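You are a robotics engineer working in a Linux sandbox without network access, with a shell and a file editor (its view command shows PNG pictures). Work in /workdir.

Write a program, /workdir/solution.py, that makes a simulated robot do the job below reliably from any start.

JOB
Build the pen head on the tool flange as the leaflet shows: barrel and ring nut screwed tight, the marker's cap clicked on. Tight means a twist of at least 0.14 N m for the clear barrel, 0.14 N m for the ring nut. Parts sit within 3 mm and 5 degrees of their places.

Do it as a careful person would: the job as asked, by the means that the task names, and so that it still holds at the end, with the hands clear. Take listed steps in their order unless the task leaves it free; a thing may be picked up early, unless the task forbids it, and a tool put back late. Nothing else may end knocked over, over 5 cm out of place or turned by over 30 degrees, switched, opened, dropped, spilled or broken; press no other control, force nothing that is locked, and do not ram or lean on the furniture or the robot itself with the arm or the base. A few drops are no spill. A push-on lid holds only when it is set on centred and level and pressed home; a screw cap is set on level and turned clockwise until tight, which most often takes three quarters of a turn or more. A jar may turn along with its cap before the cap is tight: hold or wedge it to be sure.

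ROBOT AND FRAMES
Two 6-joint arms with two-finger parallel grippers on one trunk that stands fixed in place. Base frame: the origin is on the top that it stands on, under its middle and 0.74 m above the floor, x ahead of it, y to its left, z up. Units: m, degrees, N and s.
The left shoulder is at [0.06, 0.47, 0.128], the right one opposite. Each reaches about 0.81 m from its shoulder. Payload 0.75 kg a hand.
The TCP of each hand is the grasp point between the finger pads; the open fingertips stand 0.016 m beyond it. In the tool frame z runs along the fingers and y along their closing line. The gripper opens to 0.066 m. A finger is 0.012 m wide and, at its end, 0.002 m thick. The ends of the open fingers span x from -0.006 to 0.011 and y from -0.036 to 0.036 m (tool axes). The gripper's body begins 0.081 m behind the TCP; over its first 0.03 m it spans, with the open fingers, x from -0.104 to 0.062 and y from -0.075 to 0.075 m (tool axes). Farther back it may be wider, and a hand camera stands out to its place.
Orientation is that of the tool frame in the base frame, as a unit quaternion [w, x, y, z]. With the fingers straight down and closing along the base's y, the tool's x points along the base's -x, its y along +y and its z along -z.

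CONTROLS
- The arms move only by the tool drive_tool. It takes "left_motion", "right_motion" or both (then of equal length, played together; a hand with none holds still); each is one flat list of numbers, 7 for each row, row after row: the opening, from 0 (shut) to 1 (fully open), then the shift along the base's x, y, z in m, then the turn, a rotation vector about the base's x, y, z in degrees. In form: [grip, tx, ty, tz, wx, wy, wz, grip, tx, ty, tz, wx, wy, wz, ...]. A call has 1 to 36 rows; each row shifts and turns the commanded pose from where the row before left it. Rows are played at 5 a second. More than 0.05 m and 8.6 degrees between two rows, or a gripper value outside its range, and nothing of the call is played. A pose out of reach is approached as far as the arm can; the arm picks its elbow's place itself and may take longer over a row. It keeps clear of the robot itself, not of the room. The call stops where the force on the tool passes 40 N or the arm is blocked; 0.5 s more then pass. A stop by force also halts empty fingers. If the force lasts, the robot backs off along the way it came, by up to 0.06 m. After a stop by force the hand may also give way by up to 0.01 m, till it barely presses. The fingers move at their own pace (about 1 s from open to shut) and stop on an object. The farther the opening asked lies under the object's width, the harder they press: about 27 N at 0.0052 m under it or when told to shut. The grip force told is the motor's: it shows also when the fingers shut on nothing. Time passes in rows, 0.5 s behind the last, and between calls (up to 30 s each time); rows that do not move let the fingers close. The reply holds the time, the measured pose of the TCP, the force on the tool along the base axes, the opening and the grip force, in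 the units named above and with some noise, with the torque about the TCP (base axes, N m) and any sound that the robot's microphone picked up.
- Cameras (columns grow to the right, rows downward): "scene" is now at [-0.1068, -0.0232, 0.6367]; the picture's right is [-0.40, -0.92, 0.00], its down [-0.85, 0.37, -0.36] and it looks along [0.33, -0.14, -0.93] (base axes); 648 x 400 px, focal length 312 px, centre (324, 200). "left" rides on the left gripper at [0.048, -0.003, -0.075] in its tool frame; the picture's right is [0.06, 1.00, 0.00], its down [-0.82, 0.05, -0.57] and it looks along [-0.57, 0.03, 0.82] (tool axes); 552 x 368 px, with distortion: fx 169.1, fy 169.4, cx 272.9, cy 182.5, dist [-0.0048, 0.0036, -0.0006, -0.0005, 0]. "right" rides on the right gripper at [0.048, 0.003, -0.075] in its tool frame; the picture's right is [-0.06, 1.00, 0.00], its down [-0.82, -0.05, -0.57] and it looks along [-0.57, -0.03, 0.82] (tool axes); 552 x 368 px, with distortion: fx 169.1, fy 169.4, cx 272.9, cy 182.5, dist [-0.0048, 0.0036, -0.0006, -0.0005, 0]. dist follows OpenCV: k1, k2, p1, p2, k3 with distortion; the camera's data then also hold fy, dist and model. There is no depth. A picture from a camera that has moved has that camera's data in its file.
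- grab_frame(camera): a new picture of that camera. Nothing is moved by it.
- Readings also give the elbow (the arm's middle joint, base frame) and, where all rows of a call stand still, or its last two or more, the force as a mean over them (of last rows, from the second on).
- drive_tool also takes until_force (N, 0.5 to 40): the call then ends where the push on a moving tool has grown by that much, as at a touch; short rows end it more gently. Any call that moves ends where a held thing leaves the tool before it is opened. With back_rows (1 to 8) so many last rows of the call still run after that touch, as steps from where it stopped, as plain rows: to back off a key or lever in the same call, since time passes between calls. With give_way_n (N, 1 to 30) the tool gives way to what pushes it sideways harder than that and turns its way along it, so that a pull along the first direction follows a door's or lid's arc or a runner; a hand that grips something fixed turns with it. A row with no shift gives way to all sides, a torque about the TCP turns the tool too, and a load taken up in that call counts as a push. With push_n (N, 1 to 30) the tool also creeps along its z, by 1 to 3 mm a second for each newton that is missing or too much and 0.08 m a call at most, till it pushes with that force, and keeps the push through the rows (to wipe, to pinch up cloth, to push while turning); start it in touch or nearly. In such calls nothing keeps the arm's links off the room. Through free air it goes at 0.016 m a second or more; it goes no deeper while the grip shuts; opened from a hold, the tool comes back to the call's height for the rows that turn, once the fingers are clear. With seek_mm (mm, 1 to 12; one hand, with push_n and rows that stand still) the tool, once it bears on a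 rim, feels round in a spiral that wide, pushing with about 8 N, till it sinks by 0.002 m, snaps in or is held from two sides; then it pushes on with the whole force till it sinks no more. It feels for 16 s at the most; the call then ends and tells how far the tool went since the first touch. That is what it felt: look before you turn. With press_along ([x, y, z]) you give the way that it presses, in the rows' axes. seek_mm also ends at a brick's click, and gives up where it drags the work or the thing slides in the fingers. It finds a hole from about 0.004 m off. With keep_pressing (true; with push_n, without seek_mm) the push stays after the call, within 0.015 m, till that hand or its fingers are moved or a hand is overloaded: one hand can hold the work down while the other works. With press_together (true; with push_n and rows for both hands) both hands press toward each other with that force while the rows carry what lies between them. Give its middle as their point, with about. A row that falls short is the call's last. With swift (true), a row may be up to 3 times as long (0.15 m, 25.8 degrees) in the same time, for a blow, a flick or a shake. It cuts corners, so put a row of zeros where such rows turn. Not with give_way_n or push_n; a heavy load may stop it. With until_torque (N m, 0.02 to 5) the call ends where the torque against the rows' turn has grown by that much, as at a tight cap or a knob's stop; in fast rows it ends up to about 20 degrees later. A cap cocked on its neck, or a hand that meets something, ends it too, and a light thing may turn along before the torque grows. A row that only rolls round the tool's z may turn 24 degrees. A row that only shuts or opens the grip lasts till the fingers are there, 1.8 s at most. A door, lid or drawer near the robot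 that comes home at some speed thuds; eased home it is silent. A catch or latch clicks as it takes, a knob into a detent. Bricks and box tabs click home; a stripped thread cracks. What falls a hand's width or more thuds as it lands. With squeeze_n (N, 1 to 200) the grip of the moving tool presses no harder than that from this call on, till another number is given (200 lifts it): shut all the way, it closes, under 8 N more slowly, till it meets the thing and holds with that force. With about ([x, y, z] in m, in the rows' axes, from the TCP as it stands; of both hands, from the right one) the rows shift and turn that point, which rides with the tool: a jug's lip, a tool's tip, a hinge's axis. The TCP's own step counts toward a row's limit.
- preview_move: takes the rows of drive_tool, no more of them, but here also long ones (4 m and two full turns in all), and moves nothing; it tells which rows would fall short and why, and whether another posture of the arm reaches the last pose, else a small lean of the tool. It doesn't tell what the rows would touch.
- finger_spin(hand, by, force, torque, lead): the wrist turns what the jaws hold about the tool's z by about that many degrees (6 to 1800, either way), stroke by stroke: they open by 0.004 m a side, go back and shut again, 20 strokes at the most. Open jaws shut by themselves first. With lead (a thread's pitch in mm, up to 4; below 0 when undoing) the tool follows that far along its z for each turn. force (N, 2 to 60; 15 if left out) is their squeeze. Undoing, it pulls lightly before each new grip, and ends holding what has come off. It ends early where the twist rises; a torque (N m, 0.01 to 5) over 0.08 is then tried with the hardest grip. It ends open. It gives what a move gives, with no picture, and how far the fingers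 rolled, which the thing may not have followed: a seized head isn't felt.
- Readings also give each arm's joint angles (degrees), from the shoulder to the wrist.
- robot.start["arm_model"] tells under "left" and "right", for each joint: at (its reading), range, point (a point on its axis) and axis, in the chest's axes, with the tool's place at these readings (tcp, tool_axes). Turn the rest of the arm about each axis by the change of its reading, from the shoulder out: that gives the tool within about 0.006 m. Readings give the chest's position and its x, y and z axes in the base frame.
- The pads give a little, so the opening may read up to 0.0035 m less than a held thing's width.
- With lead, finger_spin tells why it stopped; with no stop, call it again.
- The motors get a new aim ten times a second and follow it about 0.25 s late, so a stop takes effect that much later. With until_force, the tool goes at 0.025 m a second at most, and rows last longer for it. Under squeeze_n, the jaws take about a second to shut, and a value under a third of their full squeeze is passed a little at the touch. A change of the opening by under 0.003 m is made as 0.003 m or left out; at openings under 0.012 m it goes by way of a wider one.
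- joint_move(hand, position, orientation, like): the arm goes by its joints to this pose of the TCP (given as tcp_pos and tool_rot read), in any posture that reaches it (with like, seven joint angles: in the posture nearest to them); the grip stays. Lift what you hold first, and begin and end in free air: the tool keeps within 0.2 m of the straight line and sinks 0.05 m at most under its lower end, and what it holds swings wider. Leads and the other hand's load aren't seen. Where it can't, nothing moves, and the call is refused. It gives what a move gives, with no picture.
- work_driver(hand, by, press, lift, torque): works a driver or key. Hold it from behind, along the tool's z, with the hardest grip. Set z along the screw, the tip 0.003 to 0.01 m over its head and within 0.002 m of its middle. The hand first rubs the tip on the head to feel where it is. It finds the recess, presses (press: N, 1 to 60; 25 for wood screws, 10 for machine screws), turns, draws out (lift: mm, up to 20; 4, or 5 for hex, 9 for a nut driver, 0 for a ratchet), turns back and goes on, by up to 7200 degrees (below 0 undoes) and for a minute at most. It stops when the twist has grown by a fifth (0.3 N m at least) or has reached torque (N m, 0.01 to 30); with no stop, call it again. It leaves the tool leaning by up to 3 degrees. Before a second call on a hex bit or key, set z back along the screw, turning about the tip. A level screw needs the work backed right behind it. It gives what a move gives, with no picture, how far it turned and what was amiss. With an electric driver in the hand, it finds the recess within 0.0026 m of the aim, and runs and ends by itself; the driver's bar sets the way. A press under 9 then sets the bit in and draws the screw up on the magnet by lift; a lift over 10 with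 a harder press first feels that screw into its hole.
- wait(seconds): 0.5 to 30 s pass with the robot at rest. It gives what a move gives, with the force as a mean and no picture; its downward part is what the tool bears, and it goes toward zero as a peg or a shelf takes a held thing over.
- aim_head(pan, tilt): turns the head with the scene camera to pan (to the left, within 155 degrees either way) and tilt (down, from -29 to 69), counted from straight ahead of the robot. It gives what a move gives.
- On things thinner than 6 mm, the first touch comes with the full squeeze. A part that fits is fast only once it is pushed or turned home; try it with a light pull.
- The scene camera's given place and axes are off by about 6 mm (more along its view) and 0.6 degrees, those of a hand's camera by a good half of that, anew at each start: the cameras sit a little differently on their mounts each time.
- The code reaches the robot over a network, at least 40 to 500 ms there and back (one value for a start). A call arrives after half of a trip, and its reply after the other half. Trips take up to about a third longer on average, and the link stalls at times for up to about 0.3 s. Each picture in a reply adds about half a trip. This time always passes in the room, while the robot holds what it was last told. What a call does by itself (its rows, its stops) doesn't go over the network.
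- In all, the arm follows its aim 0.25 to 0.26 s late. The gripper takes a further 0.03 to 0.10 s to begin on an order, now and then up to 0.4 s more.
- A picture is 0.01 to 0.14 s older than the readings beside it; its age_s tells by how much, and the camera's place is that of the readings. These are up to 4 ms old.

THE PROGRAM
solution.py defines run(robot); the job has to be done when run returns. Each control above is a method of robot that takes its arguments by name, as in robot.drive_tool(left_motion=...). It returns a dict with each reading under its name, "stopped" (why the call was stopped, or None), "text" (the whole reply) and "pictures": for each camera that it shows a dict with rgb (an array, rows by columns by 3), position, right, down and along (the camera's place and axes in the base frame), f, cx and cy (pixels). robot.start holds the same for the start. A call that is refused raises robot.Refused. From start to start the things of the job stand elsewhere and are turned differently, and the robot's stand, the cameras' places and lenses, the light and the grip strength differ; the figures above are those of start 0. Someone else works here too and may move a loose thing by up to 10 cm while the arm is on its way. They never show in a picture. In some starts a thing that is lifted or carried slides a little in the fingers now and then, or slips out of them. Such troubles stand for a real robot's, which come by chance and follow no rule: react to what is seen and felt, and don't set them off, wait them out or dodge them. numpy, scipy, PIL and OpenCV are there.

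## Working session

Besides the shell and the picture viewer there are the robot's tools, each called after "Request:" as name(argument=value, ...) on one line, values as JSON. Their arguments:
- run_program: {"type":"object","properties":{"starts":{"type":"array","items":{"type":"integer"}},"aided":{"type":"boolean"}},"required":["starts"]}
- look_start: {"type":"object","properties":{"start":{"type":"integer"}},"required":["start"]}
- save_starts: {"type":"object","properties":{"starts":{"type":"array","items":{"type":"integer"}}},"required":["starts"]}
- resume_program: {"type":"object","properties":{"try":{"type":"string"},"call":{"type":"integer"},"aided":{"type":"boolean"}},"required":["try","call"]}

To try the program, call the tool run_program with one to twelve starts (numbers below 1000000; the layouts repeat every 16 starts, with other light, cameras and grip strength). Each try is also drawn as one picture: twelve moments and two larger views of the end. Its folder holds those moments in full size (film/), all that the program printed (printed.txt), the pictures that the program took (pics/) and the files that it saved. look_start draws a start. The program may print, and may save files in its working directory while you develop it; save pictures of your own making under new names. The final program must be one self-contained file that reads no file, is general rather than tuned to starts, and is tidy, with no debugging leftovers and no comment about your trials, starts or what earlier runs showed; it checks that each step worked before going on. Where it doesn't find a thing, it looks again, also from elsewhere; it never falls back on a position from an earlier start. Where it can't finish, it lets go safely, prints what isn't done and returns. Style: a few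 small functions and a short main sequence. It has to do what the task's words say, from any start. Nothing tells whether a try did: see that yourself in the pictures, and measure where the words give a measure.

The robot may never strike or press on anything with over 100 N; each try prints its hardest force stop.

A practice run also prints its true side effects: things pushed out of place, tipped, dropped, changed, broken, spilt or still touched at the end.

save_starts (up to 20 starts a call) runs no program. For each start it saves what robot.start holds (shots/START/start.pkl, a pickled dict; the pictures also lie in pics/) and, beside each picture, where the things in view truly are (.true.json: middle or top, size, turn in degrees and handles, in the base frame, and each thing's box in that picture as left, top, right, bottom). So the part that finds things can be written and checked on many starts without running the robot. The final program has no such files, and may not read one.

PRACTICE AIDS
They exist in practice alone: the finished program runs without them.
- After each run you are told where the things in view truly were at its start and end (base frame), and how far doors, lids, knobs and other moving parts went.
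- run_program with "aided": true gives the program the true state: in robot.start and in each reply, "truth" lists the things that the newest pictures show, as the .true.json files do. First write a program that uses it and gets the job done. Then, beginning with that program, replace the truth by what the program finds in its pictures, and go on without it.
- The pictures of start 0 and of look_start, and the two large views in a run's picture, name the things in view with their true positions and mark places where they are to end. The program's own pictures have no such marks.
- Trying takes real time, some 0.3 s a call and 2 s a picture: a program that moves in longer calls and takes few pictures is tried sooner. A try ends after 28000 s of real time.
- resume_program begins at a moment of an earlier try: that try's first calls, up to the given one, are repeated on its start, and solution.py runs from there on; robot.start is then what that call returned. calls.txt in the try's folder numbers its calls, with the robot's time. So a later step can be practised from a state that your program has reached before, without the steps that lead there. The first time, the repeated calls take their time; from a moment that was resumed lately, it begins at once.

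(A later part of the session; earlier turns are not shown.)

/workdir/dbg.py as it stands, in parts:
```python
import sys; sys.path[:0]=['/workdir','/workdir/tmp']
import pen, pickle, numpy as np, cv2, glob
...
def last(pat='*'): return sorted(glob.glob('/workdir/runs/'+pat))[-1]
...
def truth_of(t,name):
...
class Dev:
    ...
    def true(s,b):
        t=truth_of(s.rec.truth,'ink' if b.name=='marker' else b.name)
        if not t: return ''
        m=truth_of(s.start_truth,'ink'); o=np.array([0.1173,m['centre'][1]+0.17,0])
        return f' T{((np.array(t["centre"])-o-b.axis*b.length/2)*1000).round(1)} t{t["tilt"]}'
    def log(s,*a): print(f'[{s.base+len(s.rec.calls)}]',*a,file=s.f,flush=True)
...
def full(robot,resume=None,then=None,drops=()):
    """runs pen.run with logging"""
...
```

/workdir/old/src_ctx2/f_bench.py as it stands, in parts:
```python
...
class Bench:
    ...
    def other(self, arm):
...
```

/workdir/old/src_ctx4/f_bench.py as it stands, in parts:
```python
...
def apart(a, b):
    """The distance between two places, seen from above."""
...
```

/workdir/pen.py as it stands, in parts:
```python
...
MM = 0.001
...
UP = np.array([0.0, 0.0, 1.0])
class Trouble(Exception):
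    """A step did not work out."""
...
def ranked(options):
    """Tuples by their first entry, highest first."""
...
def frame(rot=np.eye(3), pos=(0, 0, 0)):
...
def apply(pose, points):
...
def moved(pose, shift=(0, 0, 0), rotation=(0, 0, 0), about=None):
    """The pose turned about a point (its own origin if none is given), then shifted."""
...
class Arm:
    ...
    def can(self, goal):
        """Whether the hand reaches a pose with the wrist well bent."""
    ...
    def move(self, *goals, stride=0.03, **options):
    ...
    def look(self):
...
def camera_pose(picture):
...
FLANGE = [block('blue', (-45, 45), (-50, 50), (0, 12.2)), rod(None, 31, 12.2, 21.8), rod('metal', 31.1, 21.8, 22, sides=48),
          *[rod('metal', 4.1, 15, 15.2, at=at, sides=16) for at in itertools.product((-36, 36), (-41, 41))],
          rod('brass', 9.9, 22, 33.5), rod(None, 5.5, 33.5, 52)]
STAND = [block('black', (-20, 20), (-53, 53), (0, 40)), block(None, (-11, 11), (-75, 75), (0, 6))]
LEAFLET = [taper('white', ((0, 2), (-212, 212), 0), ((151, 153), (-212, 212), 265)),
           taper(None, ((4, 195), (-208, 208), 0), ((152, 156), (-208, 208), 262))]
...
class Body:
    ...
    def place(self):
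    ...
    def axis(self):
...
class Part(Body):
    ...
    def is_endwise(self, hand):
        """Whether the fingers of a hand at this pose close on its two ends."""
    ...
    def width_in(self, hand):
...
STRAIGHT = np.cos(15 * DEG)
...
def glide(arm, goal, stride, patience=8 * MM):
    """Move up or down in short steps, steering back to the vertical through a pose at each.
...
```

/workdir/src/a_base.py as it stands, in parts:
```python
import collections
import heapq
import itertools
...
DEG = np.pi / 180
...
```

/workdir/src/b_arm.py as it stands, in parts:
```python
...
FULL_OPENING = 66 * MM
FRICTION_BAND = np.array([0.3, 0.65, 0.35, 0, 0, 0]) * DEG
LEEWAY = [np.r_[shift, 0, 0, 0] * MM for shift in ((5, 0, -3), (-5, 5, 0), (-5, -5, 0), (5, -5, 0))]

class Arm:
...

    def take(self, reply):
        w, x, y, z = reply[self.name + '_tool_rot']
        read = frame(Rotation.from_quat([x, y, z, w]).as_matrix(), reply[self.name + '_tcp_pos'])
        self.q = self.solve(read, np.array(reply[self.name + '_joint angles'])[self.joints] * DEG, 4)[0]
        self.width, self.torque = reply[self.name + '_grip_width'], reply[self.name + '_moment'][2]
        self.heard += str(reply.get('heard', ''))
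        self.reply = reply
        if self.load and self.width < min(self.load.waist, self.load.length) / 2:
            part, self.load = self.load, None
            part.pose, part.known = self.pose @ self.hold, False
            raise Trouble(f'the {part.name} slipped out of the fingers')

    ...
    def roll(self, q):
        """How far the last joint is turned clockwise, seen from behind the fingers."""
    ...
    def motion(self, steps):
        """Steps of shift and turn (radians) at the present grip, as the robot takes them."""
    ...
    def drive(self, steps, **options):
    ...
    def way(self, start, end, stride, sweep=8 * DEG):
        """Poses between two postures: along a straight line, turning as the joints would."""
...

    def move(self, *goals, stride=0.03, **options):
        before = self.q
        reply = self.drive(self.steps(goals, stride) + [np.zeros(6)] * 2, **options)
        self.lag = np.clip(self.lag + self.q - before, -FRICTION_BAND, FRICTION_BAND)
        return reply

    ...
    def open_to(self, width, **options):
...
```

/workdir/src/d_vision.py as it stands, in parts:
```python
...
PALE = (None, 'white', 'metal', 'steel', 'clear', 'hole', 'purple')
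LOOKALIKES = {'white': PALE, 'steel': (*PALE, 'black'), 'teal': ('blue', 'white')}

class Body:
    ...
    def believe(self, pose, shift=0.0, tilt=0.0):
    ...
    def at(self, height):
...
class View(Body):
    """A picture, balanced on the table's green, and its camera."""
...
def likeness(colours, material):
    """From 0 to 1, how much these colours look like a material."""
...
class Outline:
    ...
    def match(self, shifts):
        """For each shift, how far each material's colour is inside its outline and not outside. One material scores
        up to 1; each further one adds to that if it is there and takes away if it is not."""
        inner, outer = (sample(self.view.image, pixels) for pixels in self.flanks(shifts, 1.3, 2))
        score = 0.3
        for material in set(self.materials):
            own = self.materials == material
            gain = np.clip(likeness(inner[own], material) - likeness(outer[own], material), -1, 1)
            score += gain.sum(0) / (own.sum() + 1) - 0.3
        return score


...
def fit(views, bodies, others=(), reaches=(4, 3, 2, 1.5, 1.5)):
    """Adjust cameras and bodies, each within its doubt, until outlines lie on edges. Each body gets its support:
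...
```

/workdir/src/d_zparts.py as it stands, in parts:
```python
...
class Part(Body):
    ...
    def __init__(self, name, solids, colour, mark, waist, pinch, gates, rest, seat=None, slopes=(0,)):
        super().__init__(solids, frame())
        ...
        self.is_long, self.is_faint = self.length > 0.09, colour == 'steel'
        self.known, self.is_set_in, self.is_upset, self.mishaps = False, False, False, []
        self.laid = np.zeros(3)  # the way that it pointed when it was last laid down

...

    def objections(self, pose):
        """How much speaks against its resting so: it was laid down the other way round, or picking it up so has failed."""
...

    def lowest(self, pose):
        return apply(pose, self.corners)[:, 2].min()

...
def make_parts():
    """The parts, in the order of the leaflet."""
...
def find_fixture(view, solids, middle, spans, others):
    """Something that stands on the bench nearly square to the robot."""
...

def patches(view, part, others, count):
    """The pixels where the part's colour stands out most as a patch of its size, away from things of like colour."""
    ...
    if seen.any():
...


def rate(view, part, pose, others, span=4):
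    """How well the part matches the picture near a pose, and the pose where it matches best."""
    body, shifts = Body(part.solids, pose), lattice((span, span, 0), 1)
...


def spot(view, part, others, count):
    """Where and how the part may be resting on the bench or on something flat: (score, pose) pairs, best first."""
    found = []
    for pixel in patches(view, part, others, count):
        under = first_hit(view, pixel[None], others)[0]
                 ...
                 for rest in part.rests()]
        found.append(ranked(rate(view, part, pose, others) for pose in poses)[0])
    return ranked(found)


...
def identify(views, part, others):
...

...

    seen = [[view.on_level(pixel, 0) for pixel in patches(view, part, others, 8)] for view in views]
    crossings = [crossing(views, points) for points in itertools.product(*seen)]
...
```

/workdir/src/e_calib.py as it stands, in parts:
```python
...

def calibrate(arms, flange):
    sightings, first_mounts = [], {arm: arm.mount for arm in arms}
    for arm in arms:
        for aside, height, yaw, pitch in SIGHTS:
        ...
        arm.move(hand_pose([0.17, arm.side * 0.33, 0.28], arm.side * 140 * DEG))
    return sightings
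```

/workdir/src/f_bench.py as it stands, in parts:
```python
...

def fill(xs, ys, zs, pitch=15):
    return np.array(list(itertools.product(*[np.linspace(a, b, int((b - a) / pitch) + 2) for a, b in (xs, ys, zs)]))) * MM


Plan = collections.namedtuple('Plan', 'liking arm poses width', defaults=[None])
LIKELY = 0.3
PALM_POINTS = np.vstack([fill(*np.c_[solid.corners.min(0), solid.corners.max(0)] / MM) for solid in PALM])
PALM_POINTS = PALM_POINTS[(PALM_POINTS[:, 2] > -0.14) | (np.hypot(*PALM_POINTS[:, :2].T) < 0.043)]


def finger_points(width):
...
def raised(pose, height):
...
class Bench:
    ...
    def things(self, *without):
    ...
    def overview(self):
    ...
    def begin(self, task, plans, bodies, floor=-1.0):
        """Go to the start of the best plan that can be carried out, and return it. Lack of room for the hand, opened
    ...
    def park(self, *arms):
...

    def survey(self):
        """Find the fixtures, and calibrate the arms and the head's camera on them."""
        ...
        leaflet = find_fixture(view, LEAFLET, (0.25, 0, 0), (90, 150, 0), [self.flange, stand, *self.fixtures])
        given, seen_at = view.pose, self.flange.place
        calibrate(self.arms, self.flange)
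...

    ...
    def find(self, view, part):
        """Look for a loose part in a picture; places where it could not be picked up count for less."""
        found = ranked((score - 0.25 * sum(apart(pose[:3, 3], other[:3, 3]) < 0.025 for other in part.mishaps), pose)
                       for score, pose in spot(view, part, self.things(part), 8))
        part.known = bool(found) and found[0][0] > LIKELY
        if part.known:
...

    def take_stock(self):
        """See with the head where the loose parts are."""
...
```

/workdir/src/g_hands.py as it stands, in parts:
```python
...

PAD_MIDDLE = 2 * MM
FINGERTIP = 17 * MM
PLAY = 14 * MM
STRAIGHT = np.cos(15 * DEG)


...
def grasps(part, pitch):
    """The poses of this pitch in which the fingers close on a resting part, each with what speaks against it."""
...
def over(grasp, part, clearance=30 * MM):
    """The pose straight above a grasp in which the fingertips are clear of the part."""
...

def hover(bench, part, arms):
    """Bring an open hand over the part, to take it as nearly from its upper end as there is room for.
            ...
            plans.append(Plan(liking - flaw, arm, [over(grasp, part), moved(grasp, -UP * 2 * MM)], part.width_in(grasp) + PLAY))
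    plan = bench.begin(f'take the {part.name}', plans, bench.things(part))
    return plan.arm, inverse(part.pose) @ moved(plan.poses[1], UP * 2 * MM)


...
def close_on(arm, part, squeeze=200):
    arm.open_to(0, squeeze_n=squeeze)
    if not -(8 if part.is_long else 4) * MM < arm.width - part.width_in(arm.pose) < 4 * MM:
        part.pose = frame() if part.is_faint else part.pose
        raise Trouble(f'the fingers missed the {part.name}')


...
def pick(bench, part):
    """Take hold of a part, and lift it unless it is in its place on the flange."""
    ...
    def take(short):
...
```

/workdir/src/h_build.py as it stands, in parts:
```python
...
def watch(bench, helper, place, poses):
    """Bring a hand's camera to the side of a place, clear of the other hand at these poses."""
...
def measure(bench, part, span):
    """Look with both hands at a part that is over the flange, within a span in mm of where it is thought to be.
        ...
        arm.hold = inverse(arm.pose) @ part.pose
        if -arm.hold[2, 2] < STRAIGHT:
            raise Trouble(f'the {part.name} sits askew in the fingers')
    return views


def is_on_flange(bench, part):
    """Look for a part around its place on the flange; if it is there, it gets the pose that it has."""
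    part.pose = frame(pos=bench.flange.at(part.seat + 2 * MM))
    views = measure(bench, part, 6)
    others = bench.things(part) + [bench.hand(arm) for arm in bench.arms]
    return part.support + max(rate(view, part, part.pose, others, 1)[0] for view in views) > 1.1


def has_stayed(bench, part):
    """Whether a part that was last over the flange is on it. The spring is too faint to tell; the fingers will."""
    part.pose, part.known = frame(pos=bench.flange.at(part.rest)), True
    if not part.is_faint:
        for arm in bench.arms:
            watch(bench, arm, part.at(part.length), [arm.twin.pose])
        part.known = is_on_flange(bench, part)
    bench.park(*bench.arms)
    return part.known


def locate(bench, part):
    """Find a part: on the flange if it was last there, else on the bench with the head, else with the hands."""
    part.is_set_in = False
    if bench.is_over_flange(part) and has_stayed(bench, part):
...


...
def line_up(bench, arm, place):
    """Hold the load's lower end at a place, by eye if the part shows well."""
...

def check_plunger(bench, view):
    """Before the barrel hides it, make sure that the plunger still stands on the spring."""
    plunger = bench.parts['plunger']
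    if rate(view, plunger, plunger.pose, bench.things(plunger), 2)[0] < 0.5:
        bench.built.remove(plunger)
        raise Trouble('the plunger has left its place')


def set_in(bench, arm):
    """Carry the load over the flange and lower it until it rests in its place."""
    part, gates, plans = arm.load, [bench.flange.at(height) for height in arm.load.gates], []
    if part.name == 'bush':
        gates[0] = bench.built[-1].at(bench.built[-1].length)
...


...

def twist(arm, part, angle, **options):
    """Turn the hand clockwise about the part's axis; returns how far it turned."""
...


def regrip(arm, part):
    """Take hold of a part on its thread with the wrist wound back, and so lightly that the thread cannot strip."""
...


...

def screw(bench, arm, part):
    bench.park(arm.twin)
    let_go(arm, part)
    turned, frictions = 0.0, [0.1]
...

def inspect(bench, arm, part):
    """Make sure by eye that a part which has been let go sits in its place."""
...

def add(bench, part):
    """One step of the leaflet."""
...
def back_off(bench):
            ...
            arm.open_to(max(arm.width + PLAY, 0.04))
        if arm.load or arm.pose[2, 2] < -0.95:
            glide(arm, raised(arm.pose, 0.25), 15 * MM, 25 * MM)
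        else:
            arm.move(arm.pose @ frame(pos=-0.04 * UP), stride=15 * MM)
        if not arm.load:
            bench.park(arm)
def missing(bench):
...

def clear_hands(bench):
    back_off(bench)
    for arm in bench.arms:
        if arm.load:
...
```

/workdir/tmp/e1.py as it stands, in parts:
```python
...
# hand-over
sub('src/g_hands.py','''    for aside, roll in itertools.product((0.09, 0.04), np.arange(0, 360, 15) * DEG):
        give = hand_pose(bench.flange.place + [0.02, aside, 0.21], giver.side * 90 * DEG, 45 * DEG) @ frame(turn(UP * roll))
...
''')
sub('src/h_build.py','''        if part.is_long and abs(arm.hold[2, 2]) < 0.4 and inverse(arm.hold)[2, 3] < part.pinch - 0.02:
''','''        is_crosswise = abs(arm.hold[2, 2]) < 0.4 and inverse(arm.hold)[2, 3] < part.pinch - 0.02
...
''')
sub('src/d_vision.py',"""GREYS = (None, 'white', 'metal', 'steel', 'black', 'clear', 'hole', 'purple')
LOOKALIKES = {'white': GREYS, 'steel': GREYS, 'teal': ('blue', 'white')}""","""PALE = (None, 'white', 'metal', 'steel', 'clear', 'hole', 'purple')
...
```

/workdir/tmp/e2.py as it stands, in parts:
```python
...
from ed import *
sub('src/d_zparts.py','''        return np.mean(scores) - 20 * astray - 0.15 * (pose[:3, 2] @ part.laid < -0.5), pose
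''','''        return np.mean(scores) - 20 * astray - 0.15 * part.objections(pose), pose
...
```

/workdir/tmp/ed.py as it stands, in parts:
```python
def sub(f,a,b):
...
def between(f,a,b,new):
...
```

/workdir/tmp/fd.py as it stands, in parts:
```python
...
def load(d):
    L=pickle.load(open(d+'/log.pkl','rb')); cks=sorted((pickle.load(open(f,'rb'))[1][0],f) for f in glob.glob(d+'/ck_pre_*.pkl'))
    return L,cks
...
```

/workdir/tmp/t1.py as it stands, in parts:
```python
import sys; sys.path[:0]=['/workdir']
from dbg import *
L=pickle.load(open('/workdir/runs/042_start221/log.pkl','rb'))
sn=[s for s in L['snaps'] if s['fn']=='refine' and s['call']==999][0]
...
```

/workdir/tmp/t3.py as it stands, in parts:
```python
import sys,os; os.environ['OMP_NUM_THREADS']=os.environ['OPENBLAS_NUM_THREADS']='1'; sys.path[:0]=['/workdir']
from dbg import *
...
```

```bash
cd /workdir && cat > tmp/e3.py <<'EOF'
import sys; sys.path.insert(0,'/workdir/tmp')
from ed import *
# held part not seen
sub('src/h_build.py',"        if -arm.hold[2, 2] < STRAIGHT:\n","        if -arm.hold[2, 2] < STRAIGHT or part.support < 0.3:\n")
# plunger check
between('src/h_build.py','def check_plunger','def set_in','''def check_plunger(bench, view):
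    """Before the barrel hides it, make sure that the plunger still stands squarely on the spring."""
    plunger = bench.parts['plunger']
    others = bench.things(plunger)
    score, pose = rate(view, plunger, frame(pos=bench.flange.at(plunger.seat)), others, 8)
    fit([view], [plunger.believe(pose, (3, 3, 0.2))], others, reaches=(3, 2, 1.5, 1.5))
    if score < 0.5 or apart(plunger.place, bench.flange.place) > 4 * MM:
        bench.built.remove(plunger)
        raise Trouble('the plunger has left its place')


''')
sub('src/h_build.py','''        measure(bench, part, 6)
    if part.name == 'barrel':
        check_plunger(bench, arm.twin.look())
''','''        views = measure(bench, part, 6)
        if part.name == 'barrel':
            check_plunger(bench, views[bench.arms.index(arm.twin)])
''')
# back_off
sub('src/h_build.py','''        if arm.load or arm.pose[2, 2] < -0.95:
            glide(arm, raised(arm.pose, 0.25), 15 * MM, 25 * MM)
        else:
            arm.move(arm.pose @ frame(pos=-0.04 * UP), stride=15 * MM)
''','''        behind = arm.pose @ frame(pos=-0.04 * UP)
        if arm.load or arm.pose[2, 2] < -0.95 or not arm.can(behind):
            glide(arm, raised(arm.pose, 0.25), 15 * MM, 25 * MM)
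        else:
            arm.move(behind, stride=15 * MM)
''')
# standing barrel
sub('src/d_vision.py','''        score = 0.3
        for material in set(self.materials):
            own = self.materials == material
            gain = np.clip(likeness(inner[own], material) - likeness(outer[own], material), -1, 1)
            score += gain.sum(0) / (own.sum() + 1) - 0.3
''','''        score = 0.3
        for material in set(self.materials):
            own = self.materials == material
            gain = np.clip(likeness(inner[own], material) - likeness(outer[own], material), -1, 1)
            score += gain.sum(0) / (own.sum() + 1) - (0.15 if material == 'clear' else 0.3)
''')
sub('src/d_zparts.py','''        found.append(ranked(rate(view, part, pose, others) for pose in poses)[0])
''','''        spans = [12 if part.is_long and pose[2, 2] > 0.9 else 4 for pose in poses]
        found.append(ranked(rate(view, part, pose, others, span) for pose, span in zip(poses, spans))[0])
''')
sub('src/d_zparts.py','def rate(view, part, pose, others, span=4):','def rate(view, part, pose, others, span):')
sub('src/d_zparts.py','''    """How well the part matches the picture near a pose, and the pose where it matches best."""''','''    """How well the part matches the picture within a span in mm of a pose, and the pose where it matches best."""''')
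# mishaps by marks
between('src/d_zparts.py','    def objections','    def lowest','''    def mishaps_near(self, pose):
        """The poses, with the mark where this one has it, in which it seemed to rest when it could not be picked up."""
        return [other for other in self.mishaps if apart(apply(pose, UP * self.mark), apply(other, UP * self.mark)) < 0.025]

    def objections(self, pose):
        """How much speaks against its resting so: picking it up so has failed, or it was laid down the other way round."""
        return sum(pose[:3, 2] @ other[:3, 2] > 0.9 for other in self.mishaps_near(pose)) + (pose[:3, 2] @ self.laid < -0.5)

''')
sub('src/f_bench.py','''        found = ranked((score - 0.25 * sum(apart(pose[:3, 3], other[:3, 3]) < 0.025 for other in part.mishaps), pose)
                       for score, pose in spot(view, part, self.things(part), 8))
''','''        found = ranked((score - 0.25 * len(part.mishaps_near(pose)), pose) for score, pose in spot(view, part, self.things(part)))
''')
sub('src/d_zparts.py','def spot(view, part, others, count):','def spot(view, part, others):')
sub('src/d_zparts.py','in patches(view, part, others, count):','in patches(view, part, others):')
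sub('src/d_zparts.py','patches(view, part, others, 8)]','patches(view, part, others)]')
sub('src/d_zparts.py','def patches(view, part, others, count):','def patches(view, part, others, count=10):')
sub('src/d_vision.py',"'teal': ('blue', 'white')}","'teal': ('blue', 'white'), 'brass': ('brass',)}")
# fixtures
between('src/f_bench.py','    def survey(self):',"        given, seen_at",'''    def find_fixtures(self):
        """A picture of the head's, and the fixtures in it; while one of them is missing, the head turns and looks again."""
        for pan in (None, 0, -25, 25):
            if pan is not None:
                self.robot.aim_head(pan=pan, tilt=64)
            view, found = self.overview(), []
            for solids, middle, spans in FIXTURES:
                found.append(find_fixture(view, solids, middle, spans, found + self.fixtures))
            if min(body.support for body in found) > 0.3:
                return view, found
        raise Trouble('the flange, the stand or the leaflet is not in sight')

    def survey(self):
        """Find the fixtures, and calibrate the arms and the head's camera on them."""
        for arm in self.arms:
            arm.move(raised(moved(arm.pose, [-0.03, (arm.shoulder[1] - arm.pose[1, 3]) / 4, 0]), 0.28))
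        self.park(*self.arms)
        view, (self.flange, stand, leaflet) = self.find_fixtures()
''')
sub('src/f_bench.py','''LIKELY = 0.3
''','''LIKELY = 0.3

# The flange, the marker's stand and the leaflet, each with the region (middle in m, spans in mm) that is searched for it.
FIXTURES = [(FLANGE, (0.14, 0, 0), (100, 160, 0)), (STAND, (0.14, -0.2, 0), (100, 120, 0)), (LEAFLET, (0.25, 0, 0), (90, 150, 0))]
''')
sub('src/e_calib.py','''    return sightings
''','''        if sum(seer is arm for seer, _, _ in sightings) < 3:
            raise Trouble(f'the {arm.name} hand cannot make out the flange')
''')
sub('src/e_calib.py','''def calibrate(arms, flange):
''','''def calibrate(arms, flange):
    """Let each hand look at the flange from several sides."""
''')
EOF
python3 tmp/e3.py && sh build.sh && python3 tmp/t1.py && cat > tmp/t4.py <<'EOF'
import sys,os; os.environ['OMP_NUM_THREADS']=os.environ['OPENBLAS_NUM_THREADS']='1'; sys.path[:0]=['/workdir']
from dbg import *
from multiprocessing import Pool
# head pictures taken right after a checkpoint: are plunger and barrel found?
def one(d):
    cv2.setNumThreads(0); out=[]
    L=pickle.load(open(d+'/log.pkl','rb')); m=truth_of(L['start_truth'],'ink'); seen=set()
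    for ck in sorted(glob.glob(d+'/ck_pre_*.pkl')):
        b,(call,_)=pickle.load(open(ck,'rb'))
        if len(b.built)>2 or any(a.load for a in b.arms): continue
        for p in pen.make_parts(): q=b.parts[p.name]; q.__dict__.update({k:v for k,v in p.__dict__.items() if k not in('pose','prior','known','doubt','is_set_in','is_upset')})
        p=[p for p in L['pics'] if p['cam']=='scene' and call<p['call']<call+5]
        if not p: continue
        p=p[0]; key=tuple(np.round(np.ravel([t['centre'] for t in p['truth']]),2))
        if key in seen: continue
        seen.add(key); v=View(p['pic'],camera_pose(p['pic'])@b.head_mount); off=b.flange.place-[0.1173,m['centre'][1]+0.17,0]
        for part in sorted([x for x in b.parts.values() if x not in b.built+b.racked],key=lambda x:-x.radius):
            ok=b.find(v,part); t=truth_of(p['truth'],part.name if part.name!='marker' else 'ink')
            if t:
                e=np.linalg.norm(part.at(part.length/2)-off-t['centre'])*1000 if ok else -1
                out.append((d.split('/')[-1],p['call'],part.name,round(e),[round(x*1000) for x in t['centre']],t['tilt']))
    return out
R=sum(Pool(2).map(one,sorted(sum([glob.glob('/workdir/runs/'+g) for g in sys.argv[1:]],[])),1),[])
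print(len(R))
for r in R:
    if not 0<=r[3]<12: print(*r)
EOF
time timeout 570 python3 tmp/t4.py '039_*' '042_*'
```

```text
1000 0.41875797214671084 [0.06 0.12 0.  ]
   black 35 0.48 0.07
   clear 28 0.0 0.0
   brass 63 0.51 0.03
1012 0.8047807711071706 [0.06 0.13 0.  ]
   black 22 0.61 0.0
   clear 18 0.11 0.0
   brass 28 0.59 0.0
994 0.9674014934471289 [0.06 0.12 0.  ]
   black 57 0.76 0.06
   clear 68 0.27 0.03
   brass 76 0.5 0.0
379
039_start104 155 bush 12 [189, -186, 8] 0
039_start104 87 bush 12 [189, -186, 8] 0
039_start104 36 bush 12 [189, -186, 8] 0
042_start214 126 plunger -1 [-1300, 471, -729] 90
042_start215 126 plunger 21 [8, -140, 32] 0
042_start216 327 bush 13 [189, -186, 8] 0
042_start219 177 barrel 174 [197, -77, 23] 100
real	5m0.760s
user	9m22.882s
sys	0m2.733s
```

```bash
cd /workdir && cat > tmp/t5.py <<'EOF'
import sys,os; sys.path[:0]=['/workdir']
from dbg import *
d=last(sys.argv[1]); L=pickle.load(open(d+'/log.pkl','rb')); b,(call,_)=pickle.load(open(d+f'/ck_{sys.argv[2]}.pkl','rb'))
for p in pen.make_parts(): q=b.parts[p.name]; q.__dict__.update({k:v for k,v in p.__dict__.items() if k not in('pose','prior','known','doubt','is_set_in','is_upset')})
p=[p for p in L['pics'] if p['cam']=='scene' and call<p['call']][0]; v=View(p['pic'],camera_pose(p['pic'])@b.head_mount); part=b.parts[sys.argv[3]]
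for s,q in spot(v,part,b.things(part))[:5]: print(round(s,2),apply(q,UP*part.mark)*1000,q[:3,2])
EOF
ls runs/042_start219 | grep ck_ | head -4; python3 tmp/t5.py 042_start219 pre_barrel_176 barrel
```

```text
ck_pre_barrel.pkl
ck_pre_barrel_176.pkl
ck_pre_barrel_194.pkl
ck_pre_barrel_221.pkl
0.9 [  75.74 -197.81   15.25] [-0.81  0.59 -0.03]
0.88 [ 243.49 -100.4    15.23] [ 0.87 -0.5  -0.03]
```

```bash
cd /workdir && ls runs/042_start221 | grep ck_ | tr '\n' ' '; cat > solution.py <<'EOF'
import sys,os; sys.path[:0]=['/workdir','/workdir/tmp']
import dbg
R={'219':('042_start219','pre_barrel_176'),'221':('042_start221','pre_barrel_481')}
def run(robot): dbg.full(robot, resume=R[os.getcwd().split('start')[-1].split('_')[0]])
EOF
cp solution.py tmp/solution_res.py; grep -n "MARK" runs/042_start221/out.txt | head -12
```

```text
ck_pre_barrel.pkl ck_pre_barrel_1011.pkl ck_pre_barrel_1041.pkl ck_pre_barrel_1071.pkl ck_pre_barrel_430.pkl ck_pre_barrel_481.pkl ck_pre_barrel_620.pkl ck_pre_barrel_965.pkl ck_pre_barrel_982.pkl ck_pre_plunger.pkl ck_pre_plunger_105.pkl ck_pre_plunger_230.pkl ck_pre_plunger_706.pkl ck_pre_spring.pkl 2:[35] MARK pre_spring
28:[84] MARK pre_plunger
41:[105] MARK pre_plunger_105
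93:[230] MARK pre_plunger_230
180:[391] MARK pre_barrel
200:[430] MARK pre_barrel_430
226:[481] MARK pre_barrel_481
294:[620] MARK pre_barrel_620
340:[706] MARK pre_plunger_706
460:[965] MARK pre_barrel_965
475:[982] MARK pre_barrel_982
493:[1011] MARK pre_barrel_1011
```

Request:
resume_program(try="042_start219", call=176, aided=true)

```text
start 219: the program ran to its end; ended at 1823 s after 966 calls; force stops 0; side effects: none; picture: runs/043_start219/film.png
truly, at the start (base frame, m): long spring middle [0.023, 0.102, 0.012], turned 55.0 degrees; brass plunger middle [0.049, 0.261, 0.012], turned -1.0 degrees; purple ink marker middle [0.147, -0.2, 0.068], turned -90.0 degrees; guide bush middle [-0.028, -0.084, 0.008], turned -31.0 degrees; clear barrel middle [0.111, 0.109, 0.017], turned 160.0 degrees; ring nut middle [0.052, -0.167, 0.01], turned 40.0 degrees; purple marker cap middle [0.148, -0.26, 0.057], turned -90.0 degrees; leaflet middle [0.339, -0.085, 0.133], turned -91.0 degrees
truly, at the end (base frame, m): long spring middle [0.117, -0.029, 0.044], turned 93.0 degrees; brass plunger middle [0.118, -0.03, 0.068], turned 125.0 degrees; purple ink marker middle [0.118, -0.03, 0.126], turned -117.0 degrees; clear barrel middle [0.117, -0.03, 0.072], turned 92.0 degrees; ring nut middle [0.117, -0.03, 0.125], turned 171.0 degrees; purple marker cap middle [0.119, -0.03, 0.179], turned -90.0 degrees; leaflet middle [0.339, -0.085, 0.133], turned -91.0 degrees; light switch rocker middle [0.435, -0.63, 0.403], turned to 7.0 degrees (shut -7.0, open 7.0)
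truly, parts that move: light switch rocker turns from -7 (shut) to 7 (open) degrees: 7 at the start, 7 to 7 on the way, 7 at the end
```

Request:
resume_program(try="042_start221", call=481, aided=true)

```text
start 221: the program ran to its end; ended at 1810 s after 797 calls; force stops 0; side effects: none; picture: runs/044_start221/film.png
truly, at the start (base frame, m): long spring middle [0.011, 0.16, 0.012], turned -117.0 degrees; brass plunger middle [0.014, 0.115, 0.012], turned -52.0 degrees; purple ink marker middle [0.147, -0.2, 0.068], turned -90.0 degrees; guide bush middle [0.264, -0.279, 0.008], turned 2.0 degrees; clear barrel middle [0.095, -0.117, 0.017], turned 156.0 degrees; ring nut middle [0.155, 0.076, 0.01], turned -43.0 degrees; purple marker cap middle [0.148, -0.26, 0.057], turned -90.0 degrees; leaflet middle [0.322, -0.003, 0.133], turned -91.0 degrees
truly, at the end (base frame, m): long spring middle [0.117, -0.03, 0.044], turned -47.0 degrees; brass plunger middle [0.117, -0.029, 0.068], turned 134.0 degrees; purple ink marker middle [0.117, -0.03, 0.126], turned -159.0 degrees; clear barrel middle [0.117, -0.03, 0.072], turned 3.0 degrees; ring nut middle [0.117, -0.03, 0.125], turned -4.0 degrees; purple marker cap middle [0.118, -0.03, 0.179], turned -120.0 degrees; leaflet middle [0.322, -0.003, 0.133], turned -91.0 degrees
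truly, parts that move: light switch rocker turns from -7 (shut) to 7 (open) degrees: 7 at the start, 7 to 7 on the way, 7 at the end
```

```bash
cd /workdir && cp old/solution_041.py solution.py; for r in 043_start219 044_start221; do grep -E "PRINT|put_down |search|hand_over |END|EVENT" runs/$r/out.txt | grep -v TROUBLE | cut -c1-110; echo; done
```

```text
[207] PRINT Setback: the barrel cannot be made out.
[249] hand_over  right
[287] PRINT Setback: the plunger has left its place.
[295] put_down  left
[324] search  plunger
[340] PRINT Setback: the plunger is not where it was seen.
[343] search  plunger
[359] PRINT Setback: the plunger is not where it was seen.
[388] put_down  right
[436] put_down  right
[490] put_down  right
[598] hand_over  left
[818] put_down  right
[1127]     drive right EVENT snap 
[1142] END real 793s cpu 224s

[516] hand_over  left
[549] PRINT Setback: the plunger has left its place.
[557] put_down  right
[597] put_down  right
[1255]     drive right EVENT  stopped in row 3 (right hand): it sank and bears again, or is held from two side
[1262]     drive right EVENT snap 
[1278] END real 548s cpu 100s
```

```bash
cd /workdir && cat > tmp/e4.py <<'EOF'
import sys; sys.path.insert(0,'/workdir/tmp')
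from ed import *
sub('src/a_base.py','import collections\n','''"""Build the pen head on the tool flange: spring, plunger, barrel, marker, bush, ring nut and cap.

Things are found by fitting simple solid models to the pictures. The arms are first calibrated on the flange. Each part is
then held from its upper end, lined up while the other hand's camera watches, lowered, fastened and inspected.
Poses are 4 by 4 matrices in the base frame; lengths are in m and angles in radians unless said otherwise."""
import collections
''')
sub('src/b_arm.py','''    def take(self, reply):
''','''    def take(self, reply):
        """Take in the robot's readings, and notice if the load is gone."""
''')
sub('src/b_arm.py','''    def move(self, *goals, stride=0.03, **options):
''','''    def move(self, *goals, stride=0.03, **options):
        """Go through true poses without correcting on the way."""
''')
sub('src/g_hands.py','''    arm.open_to(0, squeeze_n=squeeze)
    if not -(8 if part.is_long else 4) * MM < arm.width - part.width_in(arm.pose) < 4 * MM:
        part.pose = frame() if part.is_faint else part.pose
''','''    """Shut the fingers and make sure by their opening that they have the part."""
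    arm.open_to(0, squeeze_n=squeeze)
    if not -(8 if part.is_long else 4) * MM < arm.width - part.width_in(arm.pose) < 4 * MM:
''')
between('src/h_build.py','def has_stayed','def locate','''def has_stayed(bench, part):
    """Whether a part that was last over the flange is on it. The spring is too faint to tell, so the fingers try once."""
    part.pose, part.known = frame(pos=bench.flange.at(part.rest)), True
    if part.is_faint:
        part.known = len(part.mishaps_near(part.pose)) < 2
    else:
        for arm in bench.arms:
            watch(bench, arm, part.at(part.length), [arm.twin.pose])
        part.known = is_on_flange(bench, part)
    bench.park(*bench.arms)
    return part.known


''')
between('src/g_hands.py','def hover','    plan = bench.begin(f\'take the','''def aptness(part, grasp):
    """1 for a grasp from the part's upper end, and less the more it is off that. A long part that lies, or one that is
    taken by its ends, is best approached squarely."""
    lengthwise = -grasp[:3, 2] @ part.axis
    if part.is_endwise(grasp):
        return -grasp[2, 2]
    return np.sqrt(max(1 - lengthwise ** 2, 0)) if part.is_long and part.axis[2] < 0.9 else lengthwise


def hover(bench, part, arms):
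    """Bring an open hand over the part, for the aptest grasp that there is room for.
    Returns the arm and the grasp in the part's frame."""
    plans = []
    for arm, pitch in itertools.product(arms, np.arange(-50, 51, 10) * DEG):
        for flaw, grasp in grasps(part, pitch):
            apt = aptness(part, grasp)
            liking = 0.06 * apt + 5 * MM * (apt > STRAIGHT) - 0.03 * apart(grasp[:3, 3], arm.shoulder) - flaw
            plans.append(Plan(liking, arm, [over(grasp, part), moved(grasp, -UP * 2 * MM)], part.width_in(grasp) + PLAY))
''')
between('src/h_build.py','def twist','def regrip','''def twist(arm, part, amount, **options):
    """Turn the hand clockwise about the part's axis; returns how far it turned."""
    start, count = arm.roll(arm.q), int(abs(amount) / (40 * DEG)) + 1
    turns = np.arange(1, count + 1) * amount / count
    arm.move(*[moved(arm.pose, rotation=-UP * turned, about=part.place) for turned in turns], **options)
    return arm.roll(arm.q) - start


''')
sub('src/h_build.py','''def screw(bench, arm, part):
''','''def screw(bench, arm, part):
    """Turn a part down stroke by stroke until it bears more than the twist asked for, beyond the wrist's friction."""
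''')
between('src/h_build.py','def inspect','def add(','''def take_plunger_off(bench, arm, plunger):
    """Undo the last two steps, as the spring has turned out to be missing."""
    spring = bench.built.pop()
    spring.pose, spring.known = frame(), False
    bench.park(arm.twin, arm)
    plunger.is_set_in = False
    pick(bench, plunger)


def inspect(bench, arm, part):
    """Make sure by eye that a part which has been let go sits in its place."""
    watch(bench, arm.twin, part.at(part.length), [arm.pose])
    if not is_on_flange(bench, part):
        raise Trouble(f'the {part.name} is not on the flange')
    error = part.place - bench.flange.at(part.seat)
    if part.name == 'plunger' and error[2] < -5 * MM:
        take_plunger_off(bench, arm, part)
        raise Trouble('the spring is not under the plunger')
    if np.linalg.norm(error[:2]) > 3 * MM or not -4 * MM < error[2] < 2 * MM:
        raise Trouble(f'the {part.name} does not sit right')


''')
sub('src/h_build.py','''def clear_hands(bench):
''','''def clear_hands(bench):
    """Put down whatever is still held, and park both hands."""
''')
sub('src/f_bench.py','''Plan = collections.namedtuple''','''# A way to go about a task: how well it is liked, the arm, the poses that it passes and the opening that it needs.
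Plan = collections.namedtuple''')
sub('src/f_bench.py','''LIKELY = 0.3
''','''LIKELY = 0.3  # the least score at which a part counts as seen
''')
sub('src/g_hands.py','''PAD_MIDDLE = 2 * MM
FINGERTIP = 17 * MM
PLAY = 14 * MM
STRAIGHT = np.cos(15 * DEG)
''','''PAD_MIDDLE = 2 * MM  # along the tool's x
FINGERTIP = 17 * MM  # along the tool's z
PLAY = 14 * MM  # how much wider than a part the fingers open
STRAIGHT = np.cos(15 * DEG)  # a part in line with the fingers to within this can be set in
''')
sub('src/b_arm.py','''FRICTION_BAND = np.array([0.3, 0.65, 0.35, 0, 0, 0]) * DEG
''','''FRICTION_BAND = np.array([0.3, 0.65, 0.35, 0, 0, 0]) * DEG  # how far each joint stays behind its aim
''')
sub('src/f_bench.py','''def fill(xs, ys, zs, pitch=15):
''','''def fill(xs, ys, zs, pitch=15):
    """Points throughout a box whose ranges are given in mm."""
''')
EOF
python3 tmp/e4.py && sh build.sh && python3 -c "import pen" && cat > solution.py <<'EOF'
import sys,os; sys.path[:0]=['/workdir','/workdir/tmp']
import dbg, pen, numpy as np
def run(robot):
    n=int(os.getcwd().split('start')[-1].split('_')[0]); drops=[]
    if n in (224,225):   # head must look again, cap by fingertips
        ff=pen.find_fixture; c=[0]
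        def f(*a):
            b=ff(*a); c[0]+=1
            if c[0]<=(3 if n==224 else 6): b.support=0
            return b
        pen.find_fixture=f
        pu=pen.push_until_snap; k=[0]
        def p(arm):
            k[0]+=1
            return False if k[0]==1 else pu(arm)
        pen.push_until_snap=p
    if n in (226,227):   # spring skipped
        bu=pen.build
        def b(bench):
            s=bench.parts['spring']; bench.take_stock(); bench.built.append(s); s.pose=pen.frame(pos=bench.flange.at(s.rest)); bu(bench)
        pen.build=b
    if n in (228,229):   # endwise grasps preferred once
        drops=['plunger','bush']; gr=pen.grasps; done=set(); co=pen.close_on
        def g(part,pitch): return [(fl-0.2*(part.is_endwise(q) and part.name not in done),q) for fl,q in gr(part,pitch)]
        def c2(arm,part,*a):
            if part.is_endwise(arm.pose): done.add(part.name)
            return co(arm,part,*a)
        pen.grasps=g; pen.close_on=c2
    if n in (230,231):   # barrel put down after the hand-over, spring let go over the flange
        cp=pen.check_plunger; k=[0]
        def c3(b,v):
            k[0]+=1
            if k[0]==1: b.built.pop(); raise pen.Trouble('the plunger has left its place (forced)')
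            return cp(b,v)
        pen.check_plunger=c3
        pg=pen.pass_gate; j=[0]
        def p2(b,arm,gate,below):
            j[0]+=1
            if j[0]==1:
                if n==230: pen.line_up(b,arm,gate+pen.UP*0.003)
                else: pen.line_up(b,arm,gate+np.array([0.009,0.003,0.012]))
                arm.grip=0.6; arm.robot.drive_tool(**arm.motion(np.zeros((2,6)))); arm.grip=0; arm.drive(np.zeros((8,6)))
            return pg(b,arm,gate,below)
        pen.pass_gate=p2
    dbg.full(robot,drops=drops)
EOF
cp solution.py tmp/solution_paths.py
```

```text
(no output)
```

Request:
run_program(starts=[224,225,226,227,228,229,230,231], aided=true)

```text
start 224: the program ran to its end; ended at 1070 s after 751 calls; force stops 0; side effects: none; picture: runs/045_start224/film.png
truly, at the start (base frame, m): long spring middle [0.098, 0.143, 0.012], turned 157.0 degrees; brass plunger middle [-0.004, 0.174, 0.012], turned -79.0 degrees; purple ink marker middle [0.147, -0.2, 0.068], turned -90.0 degrees; guide bush middle [0.03, -0.221, 0.008], turned 104.0 degrees; clear barrel middle [0.185, -0.08, 0.017], turned -49.0 degrees; ring nut middle [0.013, -0.129, 0.01], turned 75.0 degrees; purple marker cap middle [0.148, -0.26, 0.057], turned -90.0 degrees; leaflet middle [0.342, -0.027, 0.133], turned -91.0 degrees
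truly, at the end (base frame, m): long spring middle [0.117, -0.029, 0.044], turned 143.0 degrees; brass plunger middle [0.118, -0.03, 0.068], turned -88.0 degrees; purple ink marker middle [0.117, -0.029, 0.126], turned -125.0 degrees; clear barrel middle [0.117, -0.03, 0.072], turned -178.0 degrees; ring nut middle [0.117, -0.03, 0.125], turned 35.0 degrees; purple marker cap middle [0.118, -0.029, 0.179], turned -90.0 degrees; leaflet middle [0.342, -0.027, 0.133], turned -91.0 degrees; light switch rocker middle [0.435, -0.63, 0.403], turned to 7.0 degrees (shut -7.0, open 7.0)
truly, parts that move: light switch rocker turns from -7 (shut) to 7 (open) degrees: 7 at the start, 7 to 7 on the way, 7 at the end
The pen head is built.

start 225: the program ran to its end; ended at 987 s after 691 calls; force stops 0; side effects: none; picture: runs/045_start225/film.png
truly, at the start (base frame, m): long spring middle [0.079, -0.071, 0.012], turned -80.0 degrees; brass plunger middle [0.139, 0.134, 0.012], turned 120.0 degrees; purple ink marker middle [0.147, -0.15, 0.068], turned -90.0 degrees; guide bush middle [0.005, -0.121, 0.008], turned 152.0 degrees; clear barrel middle [0.18, -0.063, 0.017], turned 93.0 degrees; ring nut middle [0.181, -0.323, 0.01], turned 21.0 degrees; purple marker cap middle [0.148, -0.21, 0.057], turned -90.0 degrees; leaflet middle [0.345, 0.057, 0.133], turned -91.0 degrees
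truly, at the end (base frame, m): long spring middle [0.116, 0.02, 0.044], turned -153.0 degrees; brass plunger middle [0.117, 0.021, 0.068], turned 169.0 degrees; purple ink marker middle [0.117, 0.02, 0.126], turned -138.0 degrees; clear barrel middle [0.117, 0.02, 0.072], turned -94.0 degrees; ring nut middle [0.117, 0.02, 0.125], turned 2.0 degrees; purple marker cap middle [0.118, 0.02, 0.179], turned -89.0 degrees; light switch rocker middle [0.435, -0.58, 0.403], turned to 7.0 degrees (shut -7.0, open 7.0); leaflet middle [0.345, 0.057, 0.133], turned -91.0 degrees
truly, parts that move: light switch rocker turns from -7 (shut) to 7 (open) degrees: 7 at the start, 7 to 7 on the way, 7 at the end
The pen head is built.

start 226: the program ran to its end; ended at 1313 s after 821 calls; force stops 0; side effects: none; picture: runs/045_start226/film.png
truly, at the start (base frame, m): long spring middle [0.076, 0.318, 0.012], turned 145.0 degrees; brass plunger middle [0.147, 0.22, 0.012], turned -133.0 degrees; purple ink marker middle [0.147, -0.2, 0.068], turned -90.0 degrees; guide bush middle [0.068, -0.232, 0.008], turned -48.0 degrees; clear barrel middle [0.073, 0.184, 0.017], turned 60.0 degrees; ring nut middle [-0.007, -0.216, 0.01], turned -52.0 degrees; purple marker cap middle [0.148, -0.26, 0.057], turned -90.0 degrees; leaflet middle [0.31, -0.043, 0.133], turned -95.0 degrees
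truly, at the end (base frame, m): long spring middle [0.117, -0.031, 0.044], turned -169.0 degrees; brass plunger middle [0.118, -0.03, 0.068], turned -168.0 degrees; purple ink marker middle [0.117, -0.03, 0.126], turned -130.0 degrees; clear barrel middle [0.117, -0.03, 0.072], turned -12.0 degrees; ring nut middle [0.117, -0.03, 0.125], turned -123.0 degrees; purple marker cap middle [0.118, -0.03, 0.179], turned -89.0 degrees; leaflet middle [0.31, -0.043, 0.133], turned -95.0 degrees; light switch rocker middle [0.435, -0.63, 0.403], turned to 7.0 degrees (shut -7.0, open 7.0)
truly, parts that move: light switch rocker turns from -7 (shut) to 7 (open) degrees: 7 at the start, 7 to 7 on the way, 7 at the end
The pen head is built.

start 227: the program ran to its end; ended at 1172 s after 821 calls; force stops 0; side effects: none; picture: runs/045_start227/film.png
truly, at the start (base frame, m): long spring middle [0.165, 0.144, 0.012], turned -50.0 degrees; brass plunger middle [0.074, 0.177, 0.012], turned -16.0 degrees; purple ink marker middle [0.147, -0.2, 0.068], turned -90.0 degrees; guide bush middle [0.16, -0.13, 0.008], turned -134.0 degrees; clear barrel middle [0.057, -0.162, 0.017], turned -147.0 degrees; ring nut middle [-0.033, -0.19, 0.01], turned 11.0 degrees; purple marker cap middle [0.148, -0.26, 0.057], turned -90.0 degrees; leaflet middle [0.338, -0.03, 0.133], turned -90.0 degrees
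truly, at the end (base frame, m): long spring middle [0.117, -0.029, 0.044], turned -8.0 degrees; brass plunger middle [0.117, -0.03, 0.068], turned -29.0 degrees; purple ink marker middle [0.117, -0.03, 0.126], turned -131.0 degrees; clear barrel middle [0.117, -0.03, 0.072], turned 5.0 degrees; ring nut middle [0.117, -0.03, 0.125], turned -69.0 degrees; purple marker cap middle [0.118, -0.03, 0.179], turned -89.0 degrees; leaflet middle [0.338, -0.03, 0.133], turned -90.0 degrees; light switch rocker middle [0.435, -0.63, 0.403], turned to 7.0 degrees (shut -7.0, open 7.0)
truly, parts that move: light switch rocker turns from -7 (shut) to 7 (open) degrees: 7 at the start, 7 to 7 on the way, 7 at the end
The pen head is built.

start 228: the program ran to its end; ended at 1329 s after 942 calls; force stops 0; side effects: none; picture: runs/045_start228/film.png
truly, at the start (base frame, m): long spring middle [0.086, -0.136, 0.012], turned 104.0 degrees; brass plunger middle [0.139, 0.176, 0.012], turned 139.0 degrees; purple ink marker middle [0.147, -0.2, 0.068], turned -90.0 degrees; guide bush middle [0.061, -0.274, 0.008], turned -143.0 degrees; clear barrel middle [0.046, 0.136, 0.017], turned -32.0 degrees; ring nut middle [0.064, -0.19, 0.01], turned 105.0 degrees; purple marker cap middle [0.148, -0.26, 0.057], turned -90.0 degrees; leaflet middle [0.293, 0.011, 0.133], turned -85.0 degrees
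truly, at the end (base frame, m): long spring middle [0.117, -0.03, 0.044], turned 56.0 degrees; brass plunger middle [0.117, -0.029, 0.068], turned -151.0 degrees; purple ink marker middle [0.117, -0.03, 0.126], turned -131.0 degrees; clear barrel middle [0.117, -0.03, 0.072], turned 63.0 degrees; ring nut middle [0.117, -0.03, 0.125], turned -120.0 degrees; purple marker cap middle [0.118, -0.03, 0.179], turned -89.0 degrees; leaflet middle [0.293, 0.011, 0.133], turned -85.0 degrees; light switch rocker middle [0.435, -0.63, 0.403], turned to 7.0 degrees (shut -7.0, open 7.0)
truly, parts that move: light switch rocker turns from -7 (shut) to 7 (open) degrees: 7 at the start, 7 to 7 on the way, 7 at the end
The pen head is built.

start 229: the program ran to its end; ended at 1195 s after 796 calls; force stops 0; side effects: none; picture: runs/045_start229/film.png
truly, at the start (base frame, m): long spring middle [0.192, 0.109, 0.012], turned -17.0 degrees; brass plunger middle [0.039, 0.226, 0.012], turned 16.0 degrees; purple ink marker middle [0.147, -0.2, 0.068], turned -90.0 degrees; guide bush middle [0.198, -0.008, 0.008], turned -20.0 degrees; clear barrel middle [0.168, -0.094, 0.017], turned 17.0 degrees; ring nut middle [0.035, -0.188, 0.01], turned -69.0 degrees; purple marker cap middle [0.148, -0.26, 0.057], turned -90.0 degrees; leaflet middle [0.336, -0.04, 0.133], turned -91.0 degrees
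truly, at the end (base frame, m): long spring middle [0.117, -0.03, 0.044], turned 22.0 degrees; brass plunger middle [0.117, -0.03, 0.068], turned 72.0 degrees; purple ink marker middle [0.117, -0.03, 0.126], turned -130.0 degrees; clear barrel middle [0.117, -0.03, 0.072], turned -98.0 degrees; ring nut middle [0.117, -0.03, 0.125], turned -168.0 degrees; purple marker cap middle [0.118, -0.03, 0.179], turned -90.0 degrees; leaflet middle [0.336, -0.04, 0.133], turned -91.0 degrees; light switch rocker middle [0.435, -0.63, 0.403], turned to 7.0 degrees (shut -7.0, open 7.0)
truly, parts that move: light switch rocker turns from -7 (shut) to 7 (open) degrees: 7 at the start, 7 to 7 on the way, 7 at the end
The pen head is built.

start 230: the program ran to its end; ended at 1219 s after 908 calls; force stops 0; side effects: none; picture: runs/045_start230/film.png
truly, at the start (base frame, m): long spring middle [0.054, 0.278, 0.012], turned 118.0 degrees; brass plunger middle [-0.056, 0.161, 0.012], turned 116.0 degrees; purple ink marker middle [0.147, -0.15, 0.068], turned -90.0 degrees; guide bush middle [0.013, -0.188, 0.008], turned -97.0 degrees; clear barrel middle [0.105, 0.093, 0.017], turned -8.0 degrees; ring nut middle [-0.014, -0.103, 0.01], turned -130.0 degrees; purple marker cap middle [0.148, -0.21, 0.057], turned -90.0 degrees; leaflet middle [0.312, -0.102, 0.133], turned -91.0 degrees
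truly, at the end (base frame, m): long spring middle [0.117, 0.021, 0.044], turned -84.0 degrees; brass plunger middle [0.118, 0.02, 0.068], turned -123.0 degrees; purple ink marker middle [0.117, 0.02, 0.126], turned -170.0 degrees; clear barrel middle [0.117, 0.02, 0.072], turned 55.0 degrees; ring nut middle [0.117, 0.02, 0.125], turned -29.0 degrees; purple marker cap middle [0.118, 0.019, 0.179], turned -120.0 degrees; leaflet middle [0.312, -0.102, 0.133], turned -91.0 degrees
truly, parts that move: light switch rocker turns from -7 (shut) to 7 (open) degrees: 7 at the start, 7 to 7 on the way, 7 at the end
The pen head is built.

start 231: the program ran to its end; ended at 1789 s after 1040 calls; force stops 0; side effects: none; picture: runs/045_start231/film.png
truly, at the start (base frame, m): long spring middle [0.19, -0.111, 0.012], turned 101.0 degrees; brass plunger middle [-0.045, -0.203, 0.012], turned -53.0 degrees; purple ink marker middle [0.147, -0.2, 0.068], turned -90.0 degrees; guide bush middle [0.164, 0.051, 0.008], turned 138.0 degrees; clear barrel middle [0.036, 0.162, 0.017], turned -52.0 degrees; ring nut middle [0.003, -0.125, 0.01], turned 60.0 degrees; purple marker cap middle [0.148, -0.26, 0.057], turned -90.0 degrees; leaflet middle [0.323, -0.016, 0.133], turned -90.0 degrees
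truly, at the end (base frame, m): long spring middle [0.118, -0.03, 0.044], turned -175.0 degrees; brass plunger middle [0.117, -0.029, 0.068], turned -163.0 degrees; purple ink marker middle [0.117, -0.029, 0.126], turned -131.0 degrees; clear barrel middle [0.117, -0.03, 0.072], turned 15.0 degrees; ring nut middle [0.117, -0.03, 0.125], turned 31.0 degrees; purple marker cap middle [0.118, -0.029, 0.179], turned -90.0 degrees; leaflet middle [0.323, -0.016, 0.133], turned -90.0 degrees; light switch rocker middle [0.435, -0.63, 0.403], turned to 7.0 degrees (shut -7.0, open 7.0)
truly, parts that move: light switch rocker turns from -7 (shut) to 7 (open) degrees: 7 at the start, 7 to 7 on the way, 7 at the end
The pen head is built.
```

```bash
cd /workdir && cp old/solution_041.py solution.py; python3 tmp/sum.py '045_*' 10; grep -h -E "push_until_snap|close_on.*w0.02[34]" runs/045_start22[4589]/out.txt | cut -c1-80
```

```text
045_start224 BUILT [751] END real 739s cpu 93s seeks mar tight 0.41 0.33
045_start225 BUILT [691] END real 702s cpu 87s seeks spr tight 0.45 0.29
045_start226 BUILT [821] END real 842s cpu 123s seeks tight 0.52 0.27
      [99] PRINT Setback: the spring is not under the plunger.
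      [109] put_down right
045_start227 BUILT [821] END real 805s cpu 111s seeks bar tight 0.35 0.40
      [102] PRINT Setback: the spring is not under the plunger.
      [112] put_down right
      [201] PRINT Setback: the plunger is no longer where it was seen.
045_start228 BUILT [942] END real 901s cpu 165s seeks tight 0.33 0.36
      [110] DROP plunger [130. 30. 141.] yaw136 pitch1
      [112] PRINT Setback: the plunger slipped out of the fingers.
      [157] put_down left
      [205] put_down left
      [535] DROP bush [ 68. -269. 138.] yaw270 pitch-0
      [537] PRINT Setback: the bush slipped out of the fingers.
      [595] put_down right
      [622] PRINT Setback: the bush is not where it was seen.
045_start229 BUILT [796] END real 796s cpu 104s seeks tight 0.43 0.38
      [430] DROP bush [201. -11. 109.] yaw320 pitch10
      [432] PRINT Setback: the bush slipped out of the fingers.
045_start230 BUILT [908] END real 823s cpu 127s seeks spr mar tight 0.38 0.32
      [64] PRINT Setback: the spring slipped out of the fingers.
      [105] put_down left
      [313] PRINT Setback: the plunger has left its place (forced).
      [321] put_down right
045_start231 BUILT [1040] END real 1032s cpu 184s seeks spr tight 0.36 0.47
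      [68] PRINT Setback: the spring slipped out of the fingers.
      [93] PRINT Setback: the fingers missed the spring.
      [148] put_down left
      [176] PRINT Setback: the spring is not where it was seen.
      [205] put_down left
      [364] PRINT Setback: the barrel slipped out of the fingers.
      [447] PRINT Setback: the plunger has left its place (forced).
      [455] put_down right
[719]     push_until_snap False n0
[737]     push_until_snap True n5
[654]     push_until_snap False n0
[677]     push_until_snap True n7
[928]     push_until_snap True n3
[781]     push_until_snap True n5
```

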